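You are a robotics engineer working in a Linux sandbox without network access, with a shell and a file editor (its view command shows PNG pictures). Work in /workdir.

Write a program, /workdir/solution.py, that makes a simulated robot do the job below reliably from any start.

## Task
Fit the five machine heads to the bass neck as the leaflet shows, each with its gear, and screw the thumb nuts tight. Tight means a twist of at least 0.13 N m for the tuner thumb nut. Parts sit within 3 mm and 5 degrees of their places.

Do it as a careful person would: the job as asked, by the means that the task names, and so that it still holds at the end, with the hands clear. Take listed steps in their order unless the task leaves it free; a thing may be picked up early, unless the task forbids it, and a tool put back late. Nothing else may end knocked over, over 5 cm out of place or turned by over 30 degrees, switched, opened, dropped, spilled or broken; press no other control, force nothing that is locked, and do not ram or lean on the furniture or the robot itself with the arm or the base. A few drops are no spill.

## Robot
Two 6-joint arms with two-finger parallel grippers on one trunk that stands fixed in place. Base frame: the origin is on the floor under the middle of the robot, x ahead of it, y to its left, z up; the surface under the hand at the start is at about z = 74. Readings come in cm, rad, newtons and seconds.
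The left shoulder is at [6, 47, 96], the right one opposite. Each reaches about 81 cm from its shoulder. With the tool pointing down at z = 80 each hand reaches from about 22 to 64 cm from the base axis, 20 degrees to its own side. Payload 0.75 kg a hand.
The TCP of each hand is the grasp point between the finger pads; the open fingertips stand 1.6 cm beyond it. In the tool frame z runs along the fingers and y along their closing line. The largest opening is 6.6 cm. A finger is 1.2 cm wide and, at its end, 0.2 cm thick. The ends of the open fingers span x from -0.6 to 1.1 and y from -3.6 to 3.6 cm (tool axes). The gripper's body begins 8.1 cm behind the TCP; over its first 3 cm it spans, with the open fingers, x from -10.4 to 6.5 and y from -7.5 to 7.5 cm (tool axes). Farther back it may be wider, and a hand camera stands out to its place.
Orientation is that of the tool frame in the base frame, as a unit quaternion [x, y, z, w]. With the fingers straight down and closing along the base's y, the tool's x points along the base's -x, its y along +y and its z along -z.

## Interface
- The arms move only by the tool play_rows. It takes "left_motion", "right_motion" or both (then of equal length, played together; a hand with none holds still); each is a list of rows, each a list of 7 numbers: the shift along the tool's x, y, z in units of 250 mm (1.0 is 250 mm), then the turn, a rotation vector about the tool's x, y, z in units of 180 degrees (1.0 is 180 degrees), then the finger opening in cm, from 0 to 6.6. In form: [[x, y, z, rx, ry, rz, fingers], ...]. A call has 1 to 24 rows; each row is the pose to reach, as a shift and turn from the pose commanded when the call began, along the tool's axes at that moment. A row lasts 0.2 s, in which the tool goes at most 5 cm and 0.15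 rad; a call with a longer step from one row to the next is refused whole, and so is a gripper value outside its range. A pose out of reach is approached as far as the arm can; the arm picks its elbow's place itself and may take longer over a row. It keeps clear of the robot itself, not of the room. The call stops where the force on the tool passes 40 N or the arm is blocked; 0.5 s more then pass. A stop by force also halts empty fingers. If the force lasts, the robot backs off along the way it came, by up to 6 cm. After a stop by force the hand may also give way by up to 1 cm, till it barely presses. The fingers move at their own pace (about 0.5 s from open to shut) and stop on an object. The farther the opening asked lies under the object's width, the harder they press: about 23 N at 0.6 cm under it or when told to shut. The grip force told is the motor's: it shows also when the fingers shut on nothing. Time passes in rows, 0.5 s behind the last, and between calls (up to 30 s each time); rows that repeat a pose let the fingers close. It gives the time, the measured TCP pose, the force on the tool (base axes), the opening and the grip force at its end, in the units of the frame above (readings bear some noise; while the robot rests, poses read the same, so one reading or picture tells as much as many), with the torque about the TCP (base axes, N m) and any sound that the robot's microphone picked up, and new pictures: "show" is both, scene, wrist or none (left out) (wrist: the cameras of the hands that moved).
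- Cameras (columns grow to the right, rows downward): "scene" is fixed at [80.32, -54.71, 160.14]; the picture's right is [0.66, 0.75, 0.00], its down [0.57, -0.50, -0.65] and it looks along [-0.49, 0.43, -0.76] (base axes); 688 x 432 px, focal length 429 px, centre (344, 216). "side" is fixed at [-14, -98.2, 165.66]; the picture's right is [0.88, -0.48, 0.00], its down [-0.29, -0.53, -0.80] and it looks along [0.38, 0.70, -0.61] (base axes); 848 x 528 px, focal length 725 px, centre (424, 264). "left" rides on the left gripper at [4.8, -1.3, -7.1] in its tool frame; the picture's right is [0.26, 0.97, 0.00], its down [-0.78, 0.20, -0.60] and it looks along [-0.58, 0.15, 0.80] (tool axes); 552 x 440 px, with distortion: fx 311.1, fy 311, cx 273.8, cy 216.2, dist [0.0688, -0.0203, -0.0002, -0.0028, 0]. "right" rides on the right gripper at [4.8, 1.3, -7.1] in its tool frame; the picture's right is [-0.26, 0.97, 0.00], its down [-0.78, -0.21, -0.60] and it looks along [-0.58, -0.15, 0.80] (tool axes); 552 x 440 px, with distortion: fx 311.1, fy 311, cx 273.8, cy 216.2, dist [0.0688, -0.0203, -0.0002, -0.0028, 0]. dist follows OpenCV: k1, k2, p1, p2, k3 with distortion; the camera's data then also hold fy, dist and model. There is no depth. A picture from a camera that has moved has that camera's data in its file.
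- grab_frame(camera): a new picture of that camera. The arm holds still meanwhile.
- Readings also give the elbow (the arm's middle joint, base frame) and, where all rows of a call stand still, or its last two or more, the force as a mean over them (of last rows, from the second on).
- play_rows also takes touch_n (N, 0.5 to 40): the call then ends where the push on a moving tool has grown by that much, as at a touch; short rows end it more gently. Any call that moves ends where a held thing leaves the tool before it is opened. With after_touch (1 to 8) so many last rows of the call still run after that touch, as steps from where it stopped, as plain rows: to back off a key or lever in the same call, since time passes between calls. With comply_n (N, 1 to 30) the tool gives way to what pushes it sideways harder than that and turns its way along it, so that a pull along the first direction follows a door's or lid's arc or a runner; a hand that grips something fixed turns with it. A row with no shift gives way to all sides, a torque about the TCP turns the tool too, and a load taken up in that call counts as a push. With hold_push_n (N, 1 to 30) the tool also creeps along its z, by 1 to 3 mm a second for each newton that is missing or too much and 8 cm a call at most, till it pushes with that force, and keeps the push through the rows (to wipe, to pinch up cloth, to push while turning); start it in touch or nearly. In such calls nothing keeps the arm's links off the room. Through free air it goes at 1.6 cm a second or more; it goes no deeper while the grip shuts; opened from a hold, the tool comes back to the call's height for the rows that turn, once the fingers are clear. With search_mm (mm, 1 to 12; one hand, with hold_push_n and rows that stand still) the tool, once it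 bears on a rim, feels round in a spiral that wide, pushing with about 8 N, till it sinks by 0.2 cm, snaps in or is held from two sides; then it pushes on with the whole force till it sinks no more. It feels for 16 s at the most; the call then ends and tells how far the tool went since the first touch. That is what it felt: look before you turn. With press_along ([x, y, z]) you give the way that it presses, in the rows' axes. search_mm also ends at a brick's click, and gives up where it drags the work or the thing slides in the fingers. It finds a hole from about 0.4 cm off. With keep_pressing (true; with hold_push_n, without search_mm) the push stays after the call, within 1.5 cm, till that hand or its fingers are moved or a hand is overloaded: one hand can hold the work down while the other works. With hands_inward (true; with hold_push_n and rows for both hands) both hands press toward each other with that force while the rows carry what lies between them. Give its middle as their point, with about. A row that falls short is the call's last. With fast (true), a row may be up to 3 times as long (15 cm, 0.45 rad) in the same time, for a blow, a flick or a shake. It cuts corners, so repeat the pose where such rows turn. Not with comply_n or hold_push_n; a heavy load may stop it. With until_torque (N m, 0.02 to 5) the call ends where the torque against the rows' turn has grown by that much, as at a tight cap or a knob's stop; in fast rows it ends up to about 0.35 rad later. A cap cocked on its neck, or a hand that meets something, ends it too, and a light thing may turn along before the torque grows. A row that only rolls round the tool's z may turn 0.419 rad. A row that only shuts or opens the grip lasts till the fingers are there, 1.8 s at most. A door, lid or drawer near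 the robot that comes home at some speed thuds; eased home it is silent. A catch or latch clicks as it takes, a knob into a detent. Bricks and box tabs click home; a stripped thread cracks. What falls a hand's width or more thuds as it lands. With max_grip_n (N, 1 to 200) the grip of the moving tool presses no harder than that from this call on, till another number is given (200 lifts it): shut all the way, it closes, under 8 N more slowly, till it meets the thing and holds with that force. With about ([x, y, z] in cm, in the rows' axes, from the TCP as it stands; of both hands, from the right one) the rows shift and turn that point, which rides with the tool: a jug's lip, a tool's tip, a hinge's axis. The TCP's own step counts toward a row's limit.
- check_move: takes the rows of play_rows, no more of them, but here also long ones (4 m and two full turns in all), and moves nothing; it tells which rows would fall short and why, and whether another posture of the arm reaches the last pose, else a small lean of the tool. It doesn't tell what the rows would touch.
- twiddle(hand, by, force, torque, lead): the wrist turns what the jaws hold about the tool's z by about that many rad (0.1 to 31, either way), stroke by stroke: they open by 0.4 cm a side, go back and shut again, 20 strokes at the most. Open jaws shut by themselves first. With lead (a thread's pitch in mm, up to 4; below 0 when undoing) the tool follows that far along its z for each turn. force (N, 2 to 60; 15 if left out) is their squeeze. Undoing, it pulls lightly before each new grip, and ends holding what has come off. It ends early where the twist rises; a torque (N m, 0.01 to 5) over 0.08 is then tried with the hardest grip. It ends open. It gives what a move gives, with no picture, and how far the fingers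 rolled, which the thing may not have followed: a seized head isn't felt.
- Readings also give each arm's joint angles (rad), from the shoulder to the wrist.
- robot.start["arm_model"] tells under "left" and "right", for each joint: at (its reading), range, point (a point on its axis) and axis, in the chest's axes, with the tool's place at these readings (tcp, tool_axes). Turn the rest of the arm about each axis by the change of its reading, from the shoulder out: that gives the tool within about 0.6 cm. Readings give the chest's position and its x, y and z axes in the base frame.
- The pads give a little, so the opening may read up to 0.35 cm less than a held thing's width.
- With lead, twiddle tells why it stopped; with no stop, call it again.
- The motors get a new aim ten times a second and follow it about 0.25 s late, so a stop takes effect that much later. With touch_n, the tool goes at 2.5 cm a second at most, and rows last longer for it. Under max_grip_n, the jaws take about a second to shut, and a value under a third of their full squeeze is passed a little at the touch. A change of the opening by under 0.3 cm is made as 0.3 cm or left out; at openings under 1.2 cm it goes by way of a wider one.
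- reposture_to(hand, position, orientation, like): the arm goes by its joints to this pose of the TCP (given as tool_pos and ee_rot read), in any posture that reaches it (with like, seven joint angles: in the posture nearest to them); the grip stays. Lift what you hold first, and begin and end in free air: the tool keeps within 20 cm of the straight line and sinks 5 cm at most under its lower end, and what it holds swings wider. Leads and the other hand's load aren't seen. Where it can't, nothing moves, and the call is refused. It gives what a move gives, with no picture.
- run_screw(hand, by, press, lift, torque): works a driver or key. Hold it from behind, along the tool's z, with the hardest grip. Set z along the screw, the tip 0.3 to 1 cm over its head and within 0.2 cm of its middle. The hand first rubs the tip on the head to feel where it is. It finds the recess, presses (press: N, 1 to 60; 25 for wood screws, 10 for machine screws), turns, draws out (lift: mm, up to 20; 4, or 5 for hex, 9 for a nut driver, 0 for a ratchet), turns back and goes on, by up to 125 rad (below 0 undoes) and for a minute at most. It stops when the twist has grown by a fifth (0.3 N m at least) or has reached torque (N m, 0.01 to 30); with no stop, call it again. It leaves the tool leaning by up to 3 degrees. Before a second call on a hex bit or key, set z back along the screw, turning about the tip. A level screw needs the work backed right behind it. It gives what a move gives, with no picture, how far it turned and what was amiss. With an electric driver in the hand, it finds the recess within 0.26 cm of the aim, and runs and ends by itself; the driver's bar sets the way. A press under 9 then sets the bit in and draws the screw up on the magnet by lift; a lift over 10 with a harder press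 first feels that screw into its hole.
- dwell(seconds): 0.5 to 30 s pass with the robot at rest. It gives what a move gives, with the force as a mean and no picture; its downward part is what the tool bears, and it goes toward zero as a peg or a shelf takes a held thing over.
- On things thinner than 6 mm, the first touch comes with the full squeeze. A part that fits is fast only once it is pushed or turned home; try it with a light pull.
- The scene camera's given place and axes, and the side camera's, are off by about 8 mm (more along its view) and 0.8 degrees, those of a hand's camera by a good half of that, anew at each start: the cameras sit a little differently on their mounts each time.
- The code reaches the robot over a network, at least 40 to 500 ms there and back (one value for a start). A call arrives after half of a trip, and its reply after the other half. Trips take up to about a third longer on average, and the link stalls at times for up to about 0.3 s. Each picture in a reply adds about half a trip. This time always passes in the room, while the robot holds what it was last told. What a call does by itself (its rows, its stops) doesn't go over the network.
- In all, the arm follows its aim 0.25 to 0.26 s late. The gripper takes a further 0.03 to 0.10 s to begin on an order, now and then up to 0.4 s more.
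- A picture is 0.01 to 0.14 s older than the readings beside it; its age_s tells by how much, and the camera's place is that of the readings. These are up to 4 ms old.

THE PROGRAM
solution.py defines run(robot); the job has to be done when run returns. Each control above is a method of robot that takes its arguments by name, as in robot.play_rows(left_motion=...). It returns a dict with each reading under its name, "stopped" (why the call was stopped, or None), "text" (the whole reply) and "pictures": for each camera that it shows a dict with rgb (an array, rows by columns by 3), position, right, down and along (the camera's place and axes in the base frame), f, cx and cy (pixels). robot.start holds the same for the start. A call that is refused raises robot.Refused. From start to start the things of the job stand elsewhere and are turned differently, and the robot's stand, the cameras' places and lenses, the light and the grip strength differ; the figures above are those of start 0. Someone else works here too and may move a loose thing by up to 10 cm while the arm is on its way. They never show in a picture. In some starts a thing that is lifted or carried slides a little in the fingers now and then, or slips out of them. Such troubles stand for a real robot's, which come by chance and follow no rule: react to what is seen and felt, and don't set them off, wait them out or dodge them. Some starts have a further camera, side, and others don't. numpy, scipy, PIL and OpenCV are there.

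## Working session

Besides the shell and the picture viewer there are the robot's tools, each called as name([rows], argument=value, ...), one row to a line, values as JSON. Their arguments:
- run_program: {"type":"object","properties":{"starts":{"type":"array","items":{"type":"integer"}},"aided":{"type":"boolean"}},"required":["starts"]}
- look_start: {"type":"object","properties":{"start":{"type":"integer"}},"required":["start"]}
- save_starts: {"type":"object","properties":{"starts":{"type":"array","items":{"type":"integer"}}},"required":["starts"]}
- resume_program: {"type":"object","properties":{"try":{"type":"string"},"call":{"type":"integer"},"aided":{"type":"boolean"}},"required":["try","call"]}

Start 0 reads:
clock: 0.0
left_tool_pos: [33.99, 9.72, 101.56]
left_ee_rot: [0.001, 1.0, 0.009, -0.007]
left_contact_force: [-0.6, -0.3, -1.3]
left_moment: [0.01, -0.01, -0.01]
left_width: 6.6
left_grip_force: 0.0
left_joint angles: [0.927, 0.396, 0.0, 1.168, 0.0, 1.599, 0.923]
left_elbow: [16.2, 33.31, 121.4]
right_tool_pos: [35.8, -21.56, 101.75]
right_ee_rot: [-0.003, 1.0, -0.006, -0.008]
right_contact_force: [0.2, -0.5, 0.2]
right_moment: [0.01, -0.02, 0.0]
right_width: 6.6
right_grip_force: 0.0
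right_joint angles: [0.707, 0.129, 0.0, 1.552, 0.0, 1.482, 0.702]
right_elbow: [13.4, -40.69, 125.01]
chest position: [0.0, 0.01, 96.0]
chest axes: [[1.0, 0.0004, 0.0], [-0.0004, 1.0, 0.0], [0.0, 0.0, 1.0]]
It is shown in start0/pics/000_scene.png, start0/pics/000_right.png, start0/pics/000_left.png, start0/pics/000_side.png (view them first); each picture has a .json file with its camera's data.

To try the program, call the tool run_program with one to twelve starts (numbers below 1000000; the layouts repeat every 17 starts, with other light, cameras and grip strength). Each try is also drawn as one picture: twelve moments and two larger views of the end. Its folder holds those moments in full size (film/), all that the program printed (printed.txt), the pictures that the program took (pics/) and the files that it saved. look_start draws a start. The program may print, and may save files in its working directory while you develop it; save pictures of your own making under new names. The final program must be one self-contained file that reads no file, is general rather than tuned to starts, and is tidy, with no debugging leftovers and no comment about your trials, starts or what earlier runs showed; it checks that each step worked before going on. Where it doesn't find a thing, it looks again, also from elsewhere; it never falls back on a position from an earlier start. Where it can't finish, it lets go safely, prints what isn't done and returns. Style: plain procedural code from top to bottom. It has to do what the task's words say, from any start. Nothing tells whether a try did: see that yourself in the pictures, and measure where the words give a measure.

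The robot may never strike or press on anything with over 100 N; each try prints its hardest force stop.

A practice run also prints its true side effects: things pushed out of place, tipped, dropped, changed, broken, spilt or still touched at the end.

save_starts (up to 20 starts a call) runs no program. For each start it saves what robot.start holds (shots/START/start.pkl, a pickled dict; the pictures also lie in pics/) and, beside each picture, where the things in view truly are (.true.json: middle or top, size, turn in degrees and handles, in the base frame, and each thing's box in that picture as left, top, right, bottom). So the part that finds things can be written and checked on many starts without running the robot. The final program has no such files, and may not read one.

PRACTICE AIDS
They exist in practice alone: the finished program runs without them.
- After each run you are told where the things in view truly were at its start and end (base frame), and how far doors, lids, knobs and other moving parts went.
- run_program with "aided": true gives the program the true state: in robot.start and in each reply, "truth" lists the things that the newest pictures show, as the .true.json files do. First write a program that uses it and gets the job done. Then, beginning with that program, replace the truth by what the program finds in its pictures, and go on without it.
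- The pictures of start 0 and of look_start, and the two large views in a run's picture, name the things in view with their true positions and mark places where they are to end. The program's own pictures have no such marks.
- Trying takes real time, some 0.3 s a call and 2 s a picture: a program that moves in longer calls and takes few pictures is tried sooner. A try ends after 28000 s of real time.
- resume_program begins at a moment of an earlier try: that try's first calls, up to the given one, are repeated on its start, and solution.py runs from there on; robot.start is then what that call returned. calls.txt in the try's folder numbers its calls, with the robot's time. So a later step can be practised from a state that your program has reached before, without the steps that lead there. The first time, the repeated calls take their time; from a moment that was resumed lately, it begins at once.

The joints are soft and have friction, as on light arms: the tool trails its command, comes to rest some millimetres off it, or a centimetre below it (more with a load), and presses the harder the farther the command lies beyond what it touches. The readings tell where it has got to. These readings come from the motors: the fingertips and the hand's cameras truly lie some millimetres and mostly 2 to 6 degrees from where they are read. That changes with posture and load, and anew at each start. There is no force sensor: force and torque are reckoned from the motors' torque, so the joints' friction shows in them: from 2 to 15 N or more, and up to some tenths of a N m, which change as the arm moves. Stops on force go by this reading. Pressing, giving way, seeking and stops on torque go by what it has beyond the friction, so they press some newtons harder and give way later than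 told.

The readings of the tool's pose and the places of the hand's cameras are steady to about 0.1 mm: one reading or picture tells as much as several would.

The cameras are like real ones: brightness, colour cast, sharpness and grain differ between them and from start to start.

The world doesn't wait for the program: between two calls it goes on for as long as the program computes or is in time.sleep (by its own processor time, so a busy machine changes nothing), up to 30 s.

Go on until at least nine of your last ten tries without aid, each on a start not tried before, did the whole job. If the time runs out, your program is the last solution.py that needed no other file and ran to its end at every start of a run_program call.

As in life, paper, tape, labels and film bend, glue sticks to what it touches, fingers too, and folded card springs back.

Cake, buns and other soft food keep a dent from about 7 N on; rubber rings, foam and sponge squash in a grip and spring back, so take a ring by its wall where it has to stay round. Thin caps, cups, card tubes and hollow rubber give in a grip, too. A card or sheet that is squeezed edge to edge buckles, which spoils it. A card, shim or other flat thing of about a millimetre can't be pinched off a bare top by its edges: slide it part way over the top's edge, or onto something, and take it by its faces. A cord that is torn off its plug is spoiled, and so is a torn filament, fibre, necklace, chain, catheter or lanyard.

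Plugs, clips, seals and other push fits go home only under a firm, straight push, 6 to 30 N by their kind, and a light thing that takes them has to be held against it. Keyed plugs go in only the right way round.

```bash
cd /workdir; ls -laR . | head -60; cat start0/pics/*.json | head -200; nproc; free -g; python3 -V
```

```text
.:
total 16
drwxr-xr-x  4 agent agent 4096 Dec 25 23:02 .
drwxr-xr-x 22 root  root  4096 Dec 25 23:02 ..
drwxr-xr-x  2 agent agent 4096 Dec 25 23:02 pics
drwxr-xr-x  3 agent agent 4096 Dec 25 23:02 start0

./pics:
total 8
drwxr-xr-x 2 agent agent 4096 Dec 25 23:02 .
drwxr-xr-x 4 agent agent 4096 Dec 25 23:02 ..

./start0:
total 12
drwxr-xr-x 3 agent agent 4096 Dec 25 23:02 .
drwxr-xr-x 4 agent agent 4096 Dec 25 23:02 ..
drwxr-xr-x 2 agent agent 4096 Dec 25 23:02 pics

./start0/pics:
total 1668
drwxr-xr-x 2 agent agent   4096 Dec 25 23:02 .
drwxr-xr-x 3 agent agent   4096 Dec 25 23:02 ..
-rw-r--r-- 1 agent agent    274 Jan  1  1970 000_left.json
-rw-r--r-- 1 agent agent 285116 Jan  1  1970 000_left.png
-rw-r--r-- 1 agent agent    279 Jan  1  1970 000_right.json
-rw-r--r-- 1 agent agent 323589 Jan  1  1970 000_right.png
-rw-r--r-- 1 agent agent    196 Jan  1  1970 000_scene.json
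-rw-r--r-- 1 agent agent 473695 Jan  1  1970 000_scene.png
-rw-r--r-- 1 agent agent    195 Jan  1  1970 000_side.json
-rw-r--r-- 1 agent agent 592361 Jan  1  1970 000_side.png
{"position": [29.31, 8.27, 108.8], "right": [-0.2534, 0.9672, 0.0206], "down": [0.7836, 0.1927, 0.5906], "along": [0.5673, 0.1658, -0.8067], "f": 311.1, "cx": 273.8, "cy": 216.2, "fy": 311.0, "dist": [0.0688, -0.0203, -0.0002, -0.0028, 0], "model": "radial", "age_s": 0.033}{"position": [30.98, -20.15, 108.88], "right": [0.2507, 0.9679, -0.0159], "down": [0.7852, -0.1937, 0.5883], "along": [0.5664, -0.1599, -0.8085], "f": 311.1, "cx": 273.8, "cy": 216.2, "fy": 311.0, "dist": [0.0688, -0.0203, -0.0002, -0.0028, 0], "model": "radial", "age_s": 0.034}{"position": [80.32, -54.71, 160.14], "right": [0.6645, 0.7473, 0.0], "down": [0.5662, -0.5035, -0.6526], "along": [-0.4877, 0.4337, -0.7577], "f": 429.0, "cx": 344.0, "cy": 216.0, "age_s": 0.068}{"position": [-14.0, -98.2, 165.66], "right": [0.8762, -0.482, 0.0], "down": [-0.2923, -0.5314, -0.7951], "along": [0.3832, 0.6966, -0.6065], "f": 725.3, "cx": 424.0, "cy": 264.0, "age_s": 0.092}2
               total        used        free      shared  buff/cache   available
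Mem:               3           0           3           0           0           3
Swap:              0           0           0
Python 3.13.15
```

View /workdir/start0/pics/000_scene.png

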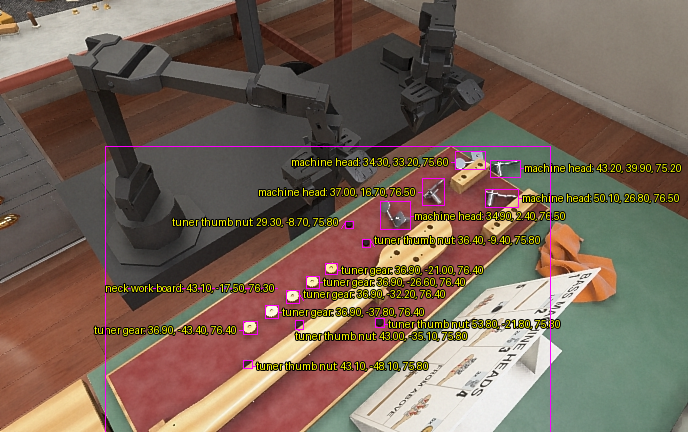

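View /workdir/start0/pics/000_right.png

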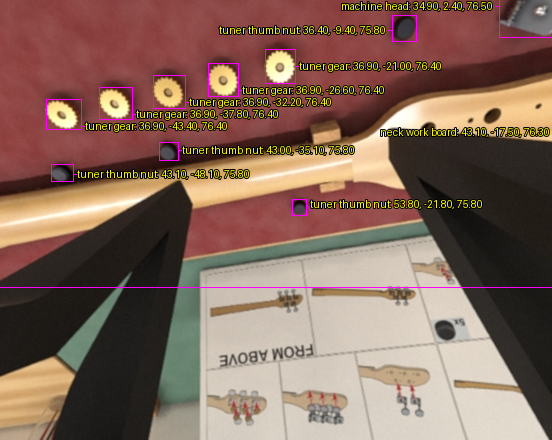

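View /workdir/start0/pics/000_left.png

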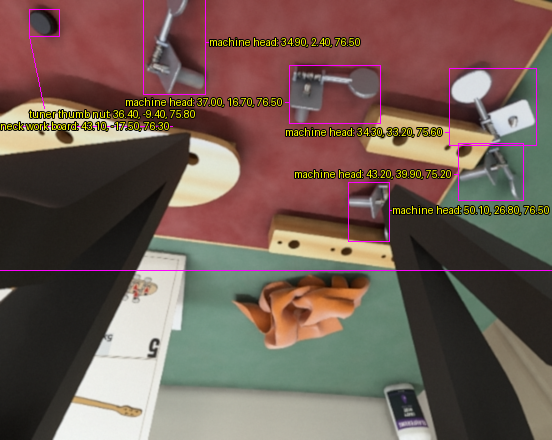

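View /workdir/start0/pics/000_side.png

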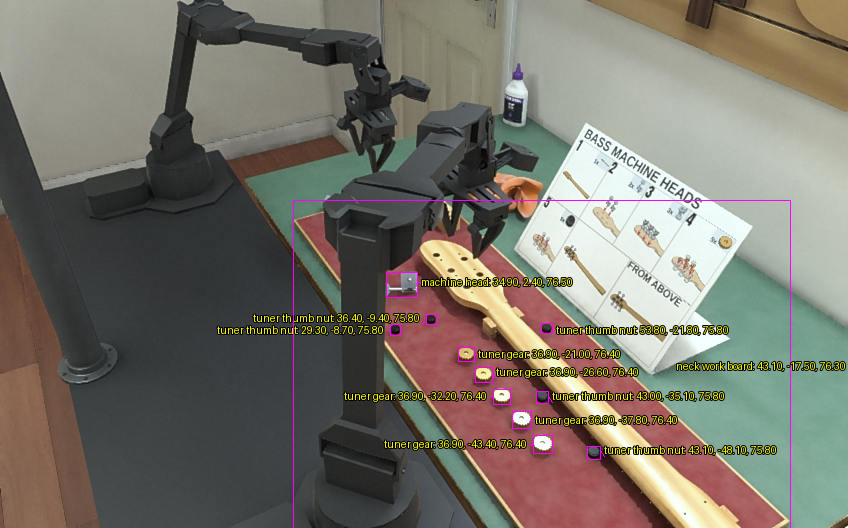

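save_starts(starts=[0,1,2,3,4,5,6,7,8,9,10,11,12,13,14,15,16])

```text
shots/0: start.pkl, pics/000_scene.true.json, pics/000_right.true.json, pics/000_left.true.json, pics/000_side.true.json
shots/1: start.pkl, pics/000_scene.true.json, pics/000_right.true.json, pics/000_left.true.json, pics/000_side.true.json
shots/2: start.pkl, pics/000_scene.true.json, pics/000_right.true.json, pics/000_left.true.json, pics/000_side.true.json
shots/3: start.pkl, pics/000_scene.true.json, pics/000_right.true.json, pics/000_left.true.json, pics/000_side.true.json
shots/4: start.pkl, pics/000_scene.true.json, pics/000_right.true.json, pics/000_left.true.json, pics/000_side.true.json
shots/5: start.pkl, pics/000_scene.true.json, pics/000_right.true.json, pics/000_left.true.json, pics/000_side.true.json
shots/6: start.pkl, pics/000_scene.true.json, pics/000_right.true.json, pics/000_left.true.json, pics/000_side.true.json
shots/7: start.pkl, pics/000_scene.true.json, pics/000_right.true.json, pics/000_left.true.json, pics/000_side.true.json
shots/8: start.pkl, pics/000_scene.true.json, pics/000_right.true.json, pics/000_left.true.json, pics/000_side.true.json
shots/9: start.pkl, pics/000_scene.true.json, pics/000_right.true.json, pics/000_left.true.json, pics/000_side.true.json
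shots/10: start.pkl, pics/000_scene.true.json, pics/000_right.true.json, pics/000_left.true.json, pics/000_side.true.json
shots/11: start.pkl, pics/000_scene.true.json, pics/000_right.true.json, pics/000_left.true.json, pics/000_side.true.json
shots/12: start.pkl, pics/000_scene.true.json, pics/000_right.true.json, pics/000_left.true.json, pics/000_side.true.json
shots/13: start.pkl, pics/000_scene.true.json, pics/000_right.true.json, pics/000_left.true.json, pics/000_side.true.json
shots/14: start.pkl, pics/000_scene.true.json, pics/000_right.true.json, pics/000_left.true.json, pics/000_side.true.json
shots/15: start.pkl, pics/000_scene.true.json, pics/000_right.true.json, pics/000_left.true.json, pics/000_side.true.json
shots/16: start.pkl, pics/000_scene.true.json, pics/000_right.true.json, pics/000_left.true.json, pics/000_side.true.json
```

look_start(start=1)

```text
clock: 0.0
left_tool_pos: [26.95, 10.67, 106.51]
left_ee_rot: [0.003, 1.0, 0.009, -0.005]
left_contact_force: [0.1, 0.2, -0.8]
left_moment: [-0.03, -0.01, 0.04]
left_width: 6.59
left_grip_force: 0.1
left_joint angles: [1.047, 0.223, 0.0, 1.262, 0.0, 1.677, 1.042]
left_elbow: [12.19, 36.22, 123.9]
right_tool_pos: [37.06, -19.29, 102.81]
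right_ee_rot: [-0.002, 1.0, -0.007, -0.008]
right_contact_force: [0.3, -0.9, -0.2]
right_moment: [-0.04, 0.02, 0.0]
right_width: 6.59
right_grip_force: 0.2
right_joint angles: [0.728, 0.209, 0.0, 1.405, 0.002, 1.55, 0.723]
right_elbow: [15.01, -39.02, 124.09]
chest position: [-0.01, -0.01, 95.99]
chest axes: [[1.0, 0.0, 0.0], [0.0, 1.0, 0.0], [0.0, 0.0, 1.0]]
pictures: runs/002_start1/pics/000_scene.png, runs/002_start1/pics/000_right.png, runs/002_start1/pics/000_left.png, runs/002_start1/pics/000_side.png
```

```bash
cd /workdir; cat shots/0/pics/000_scene.true.json; echo; cat shots/0/pics/000_left.true.json; echo; ls shots/0 shots/0/pics runs/002_start1; python3 -c "
import pickle
s=pickle.load(open('shots/0/start.pkl','rb'))
for k,v in s.items():
    if k=='pictures':
        for c,p in v.items(): print(c,{a:(b if a!='rgb' else b.shape) for a,b in p.items()})
    else: print(k,':',v)
"; pip list 2>/dev/null
```

```text
{"time_s": 0.0, "things": [{"name": "machine head", "centre": [43.2, 39.9, 75.2], "size": [5.1, 8.4, 4.8], "yaw": 135.0, "tilt": 58, "foot_top_z": [71.3, 79.0], "box": [490, 160, 520, 177]}, {"name": "tuner gear", "centre": [36.9, -21.0, 76.4], "size": [2.7, 2.7, 0.7], "yaw": -90.0, "tilt": 0, "foot_top_z": [76.1, 76.8], "box": [325, 263, 337, 274]}, {"name": "machine head", "centre": [50.1, 26.8, 76.5], "size": [5.1, 8.4, 4.8], "yaw": 110.0, "tilt": 58, "foot_top_z": [72.6, 80.3], "box": [485, 189, 518, 207]}, {"name": "tuner gear", "centre": [36.9, -26.6, 76.4], "size": [2.7, 2.7, 0.7], "yaw": -90.0, "tilt": 0, "foot_top_z": [76.1, 76.8], "box": [306, 276, 319, 288]}, {"name": "machine head", "centre": [34.9, 2.4, 76.5], "size": [5.1, 8.4, 4.8], "yaw": -120.0, "tilt": 58, "foot_top_z": [72.6, 80.3], "box": [380, 201, 410, 229]}, {"name": "tuner gear",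 "centre": [36.9, -32.2, 76.4], "size": [2.7, 2.7, 0.7], "yaw": -90.0, "tilt": 0, "foot_top_z": [76.1, 76.8], "box": [286, 290, 299, 303]}, {"name": "machine head", "centre": [34.3, 33.2, 75.6], "size": [5.1, 8.4, 4.8], "yaw": -36.0, "tilt": 26, "foot_top_z": [71.8, 79.3], "box": [455, 151, 485, 169]}, {"name": "tuner gear", "centre": [36.9, -37.8, 76.4], "size": [2.7, 2.7, 0.7], "yaw": -90.0, "tilt": 0, "foot_top_z": [76.1, 76.8], "box": [265, 305, 278, 318]}, {"name": "machine head", "centre": [37.0, 16.7, 76.5], "size": [5.1, 8.4, 4.8], "yaw": 176.0, "tilt": 58, "foot_top_z": [72.6, 80.3], "box": [422, 178, 444, 205]}, {"name": "tuner gear", "centre": [36.9, -43.4, 76.4], "size": [2.7, 2.7, 0.7], "yaw": -90.0, "tilt": 0, "foot_top_z": [76.1, 76.8], "box": [243, 321, 257, 334]}, {"name": "tuner thumb nut", "centre": [36.4, -9.4, 75.8], "size": [1.8, 1.8, 1.1], "yaw": -165.0, "tilt": 0, "foot_top_z": [75.3, 76.4], "box": [362, 239, 370, 247]}, {"name": "tuner thumb nut", "centre": [53.8, -21.8, 75.8], "size": [1.8, 1.8, 1.1], "yaw": 47.0, "tilt": 0, "foot_top_z": [75.3, 76.4], "box": [375, 318, 384, 327]}, {"name": "tuner thumb nut", "centre": [29.3, -8.7, 75.8], "size": [1.8, 1.8, 1.1], "yaw": 109.0, "tilt": 0, "foot_top_z": [75.3, 76.4], "box": [345, 221, 353, 228]}, {"name": "tuner thumb nut", "centre": [43.0, -35.1, 75.8], "size": [1.8, 1.8, 1.1], "yaw": -118.0, "tilt": 0, "foot_top_z": [75.3, 76.4], "box": [295, 320, 303, 329]}, {"name": "tuner thumb nut", "centre": [43.1, -48.1, 75.8], "size": [1.8, 1.8, 1.1], "yaw": -50.0, "tilt": 0, "foot_top_z": [75.3, 76.4], "box": [243, 360, 252, 368]}, {"name": "neck work board", "centre": [43.1, -17.5, 76.3], "size": [106.0, 34.0, 4.7], "yaw": -90.0, "tilt": 0, "foot_top_z": [74.0, 78.7], "box": [105, 146, 550, 432]}]}
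{"time_s": 0.0, "things": [{"name": "machine head", "centre": [43.2, 39.9, 75.2], "size": [5.1, 8.4, 4.8], "yaw": 135.0, "tilt": 58, "foot_top_z": [71.3, 79.0], "box": [458, 143, 523, 200]}, {"name": "tuner gear", "centre": [36.9, -21.0, 76.4], "size": [2.7, 2.7, 0.7], "yaw": -90.0, "tilt": 0, "foot_top_z": [76.1, 76.8]}, {"name": "machine head", "centre": [50.1, 26.8, 76.5], "size": [5.1, 8.4, 4.8], "yaw": 110.0, "tilt": 58, "foot_top_z": [72.6, 80.3], "box": [348, 182, 389, 241]}, {"name": "tuner gear", "centre": [36.9, -26.6, 76.4], "size": [2.7, 2.7, 0.7], "yaw": -90.0, "tilt": 0, "foot_top_z": [76.1, 76.8]}, {"name": "machine head", "centre": [34.9, 2.4, 76.5], "size": [5.1, 8.4, 4.8], "yaw": -120.0, "tilt": 58, "foot_top_z": [72.6, 80.3], "box": [143, -12, 205, 94]}, {"name": "tuner gear", "centre": [36.9, -32.2, 76.4], "size": [2.7, 2.7, 0.7], "yaw": -90.0, "tilt": 0, "foot_top_z": [76.1, 76.8]}, {"name": "machine head", "centre": [34.3, 33.2, 75.6], "size": [5.1, 8.4, 4.8], "yaw": -36.0, "tilt": 26, "foot_top_z": [71.8, 79.3], "box": [449, 68, 536, 145]}, {"name": "tuner gear", "centre": [36.9, -37.8, 76.4], "size": [2.7, 2.7, 0.7], "yaw": -90.0, "tilt": 0, "foot_top_z": [76.1, 76.8]}, {"name": "machine head", "centre": [37.0, 16.7, 76.5], "size": [5.1, 8.4, 4.8], "yaw": 176.0, "tilt": 58, "foot_top_z": [72.6, 80.3], "box": [289, 65, 380, 123]}, {"name": "tuner gear", "centre": [36.9, -43.4, 76.4], "size": [2.7, 2.7, 0.7], "yaw": -90.0, "tilt": 0, "foot_top_z": [76.1, 76.8]}, {"name": "tuner thumb nut", "centre": [36.4, -9.4, 75.8], "size": [1.8, 1.8, 1.1], "yaw": -165.0, "tilt": 0, "foot_top_z": [75.3, 76.4], "box": [29, 9, 59, 36]}, {"name": "tuner thumb nut", "centre": [53.8, -21.8, 75.8], "size": [1.8, 1.8, 1.1], "yaw": 47.0, "tilt": 0, "foot_top_z": [75.3, 76.4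]}, {"name": "tuner thumb nut", "centre": [29.3, -8.7, 75.8], "size": [1.8, 1.8, 1.1], "yaw": 109.0, "tilt": 0, "foot_top_z": [75.3, 76.4]}, {"name": "tuner thumb nut", "centre": [43.0, -35.1, 75.8], "size": [1.8, 1.8, 1.1], "yaw": -118.0, "tilt": 0, "foot_top_z": [75.3, 76.4]}, {"name": "tuner thumb nut", "centre": [43.1, -48.1, 75.8], "size": [1.8, 1.8, 1.1], "yaw": -50.0, "tilt": 0, "foot_top_z": [75.3, 76.4]}, {"name": "neck work board", "centre": [43.1, -17.5, 76.3], "size": [106.0, 34.0, 4.7], "yaw": -90.0, "tilt": 0, "foot_top_z": [74.0, 78.7], "box": [-17, -17, 560, 270]}]}
runs/002_start1:
pics

shots/0:
pics
start.pkl

shots/0/pics:
000_left.json
000_left.png
000_left.true.json
000_right.json
000_right.png
000_right.true.json
000_scene.json
000_scene.png
000_scene.true.json
000_side.json
000_side.png
000_side.true.json
stopped : None
text : clock: 0.0
left_tool_pos: [33.99, 9.72, 101.56]
left_ee_rot: [0.001, 1.0, 0.009, -0.007]
left_contact_force: [-0.6, -0.3, -1.3]
left_moment: [0.01, -0.01, -0.01]
left_width: 6.6
left_grip_force: 0.0
left_joint angles: [0.927, 0.396, 0.0, 1.168, 0.0, 1.599, 0.923]
left_elbow: [16.2, 33.31, 121.4]
right_tool_pos: [35.8, -21.56, 101.75]
right_ee_rot: [-0.003, 1.0, -0.006, -0.008]
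right_contact_force: [0.2, -0.5, 0.2]
right_moment: [0.01, -0.02, 0.0]
right_width: 6.6
right_grip_force: 0.0
right_joint angles: [0.707, 0.129, 0.0, 1.552, 0.0, 1.482, 0.702]
right_elbow: [13.4, -40.69, 125.01]
chest position: [0.0, 0.01, 96.0]
chest axes: [[1.0, 0.0004, 0.0], [-0.0004, 1.0, 0.0], [0.0, 0.0, 1.0]]
clock : 0.0
left_tool_pos : [33.99, 9.72, 101.56]
left_ee_rot : [0.001, 1.0, 0.009, -0.007]
left_contact_force : [-0.6, -0.3, -1.3]
left_moment : [0.01, -0.01, -0.01]
left_width : 6.6
left_grip_force : 0.0
left_joint angles : [0.927, 0.396, 0.0, 1.168, 0.0, 1.599, 0.923]
left_elbow : [16.2, 33.31, 121.4]
right_tool_pos : [35.8, -21.56, 101.75]
right_ee_rot : [-0.003, 1.0, -0.006, -0.008]
right_contact_force : [0.2, -0.5, 0.2]
right_moment : [0.01, -0.02, 0.0]
right_width : 6.6
right_grip_force : 0.0
right_joint angles : [0.707, 0.129, 0.0, 1.552, 0.0, 1.482, 0.702]
right_elbow : [13.4, -40.69, 125.01]
chest position : [0.0, 0.01, 96.0]
chest axes : [[1.0, 0.0004, 0.0], [-0.0004, 1.0, 0.0], [0.0, 0.0, 1.0]]
scene {'position': array([ 80.32, -54.71, 160.14]), 'right': array([0.6645, 0.7473, 0.    ]), 'down': array([ 0.5662, -0.5035, -0.6526]), 'along': array([-0.4877,  0.4337, -0.7577]), 'f': 429.0, 'cx': 344.0, 'cy': 216.0, 'age_s': 0.068, 'rgb': (432, 688, 3)}
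right {'position': array([ 30.98, -20.15, 108.88]), 'right': array([ 0.2507,  0.9679, -0.0159]), 'down': array([ 0.7852, -0.1937,  0.5883]), 'along': array([ 0.5664, -0.1599, -0.8085]), 'f': 311.1, 'cx': 273.8, 'cy': 216.2, 'fy': 311.0, 'dist': array([ 0.0688, -0.0203, -0.0002, -0.0028,  0.    ]), 'model': 'radial', 'age_s': 0.034, 'rgb': (440, 552, 3)}
left {'position': array([ 29.31,   8.27, 108.8 ]), 'right': array([-0.2534,  0.9672,  0.0206]), 'down': array([0.7836, 0.1927, 0.5906]), 'along': array([ 0.5673,  0.1658, -0.8067]), 'f': 311.1, 'cx': 273.8, 'cy': 216.2, 'fy': 311.0, 'dist': array([ 0.0688, -0.0203, -0.0002, -0.0028,  0.    ]), 'model': 'radial', 'age_s': 0.033, 'rgb': (440, 552, 3)}
side {'position': array([-14.  , -98.2 , 165.66]), 'right': array([ 0.8762, -0.482 ,  0.    ]), 'down': array([-0.2923, -0.5314, -0.7951]), 'along': array([ 0.3832,  0.6966, -0.6065]), 'f': 725.3, 'cx': 424.0, 'cy': 264.0, 'age_s': 0.092, 'rgb': (528, 848, 3)}
arm_model : {'left': {'at': [0.92694, 0.39706, 0.0, 1.16832, 0.0007, 1.59925, 0.9231], 'range': [[-3.05433, 3.05433], [-1.81514, 1.22173], [0.0, 0.0], [0.03491, 3.10669], [-3.05433, 3.05433], [-1.8326, 2.19911], [-3.05433, 3.05433]], 'point': [[6.0, 47.0, -4.81], [6.0, 47.0, 0.0], [6.0, 47.0, 0.0], [16.26, 33.33, 25.36], [28.27, 17.34, 25.47], [34.27, 9.34, 25.53], [34.12, 9.53, 15.05]], 'axis': [[0.0, 0.0, -1.0], [0.7998, 0.6003, 0.0], [0.0, 0.0, 0.0], [0.7998, 0.6003, 0.0], [-0.6003, 0.7997, -0.0054], [0.7998, 0.6003, -0.0007], [0.0144, -0.018, 0.9997]], 'slides': [False, False, False, False, False, False, False], 'tcp': [33.99, 9.7, 5.56], 'tool_axes': [[-0.9999, 0.0029, 0.0137], [0.0032, 0.9998, 0.0179], [-0.0136, 0.018, -0.9997]]}, 'right': {'at': [0.70651, 0.12881, 0.0, 1.55107, 0.0007, 1.48231, 0.7011], 'range': [[-3.05433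, 3.05433], [-1.81514, 1.22173], [0.0, 0.0], [0.03491, 3.10669], [-3.05433, 3.05433], [-1.8326, 2.19911], [-3.05433, 3.05433]], 'point': [[6.0, -47.0, -4.8], [6.0, -47.0, 0.0], [6.0, -47.0, 0.0], [13.43, -40.66, 28.99], [28.55, -27.76, 26.81], [36.11, -21.3, 25.72], [35.94, -21.44, 15.24]], 'axis': [[0.0, 0.0, 1.0], [-0.6492, 0.7606, 0.0], [0.0, 0.0, 0.0], [-0.6492, 0.7606, 0.0], [0.7561, 0.6453, -0.109], [-0.6491, 0.7607, 0.0007], [-0.0162, -0.0128, -0.9998]], 'slides': [False, False, False, False, False, False, False], 'tcp': [35.79, -21.56, 5.75], 'tool_axes': [[-0.9999, -0.0045, 0.0155], [-0.0047, 0.9999, -0.0128], [-0.0154, -0.0128, -0.9998]]}}
```

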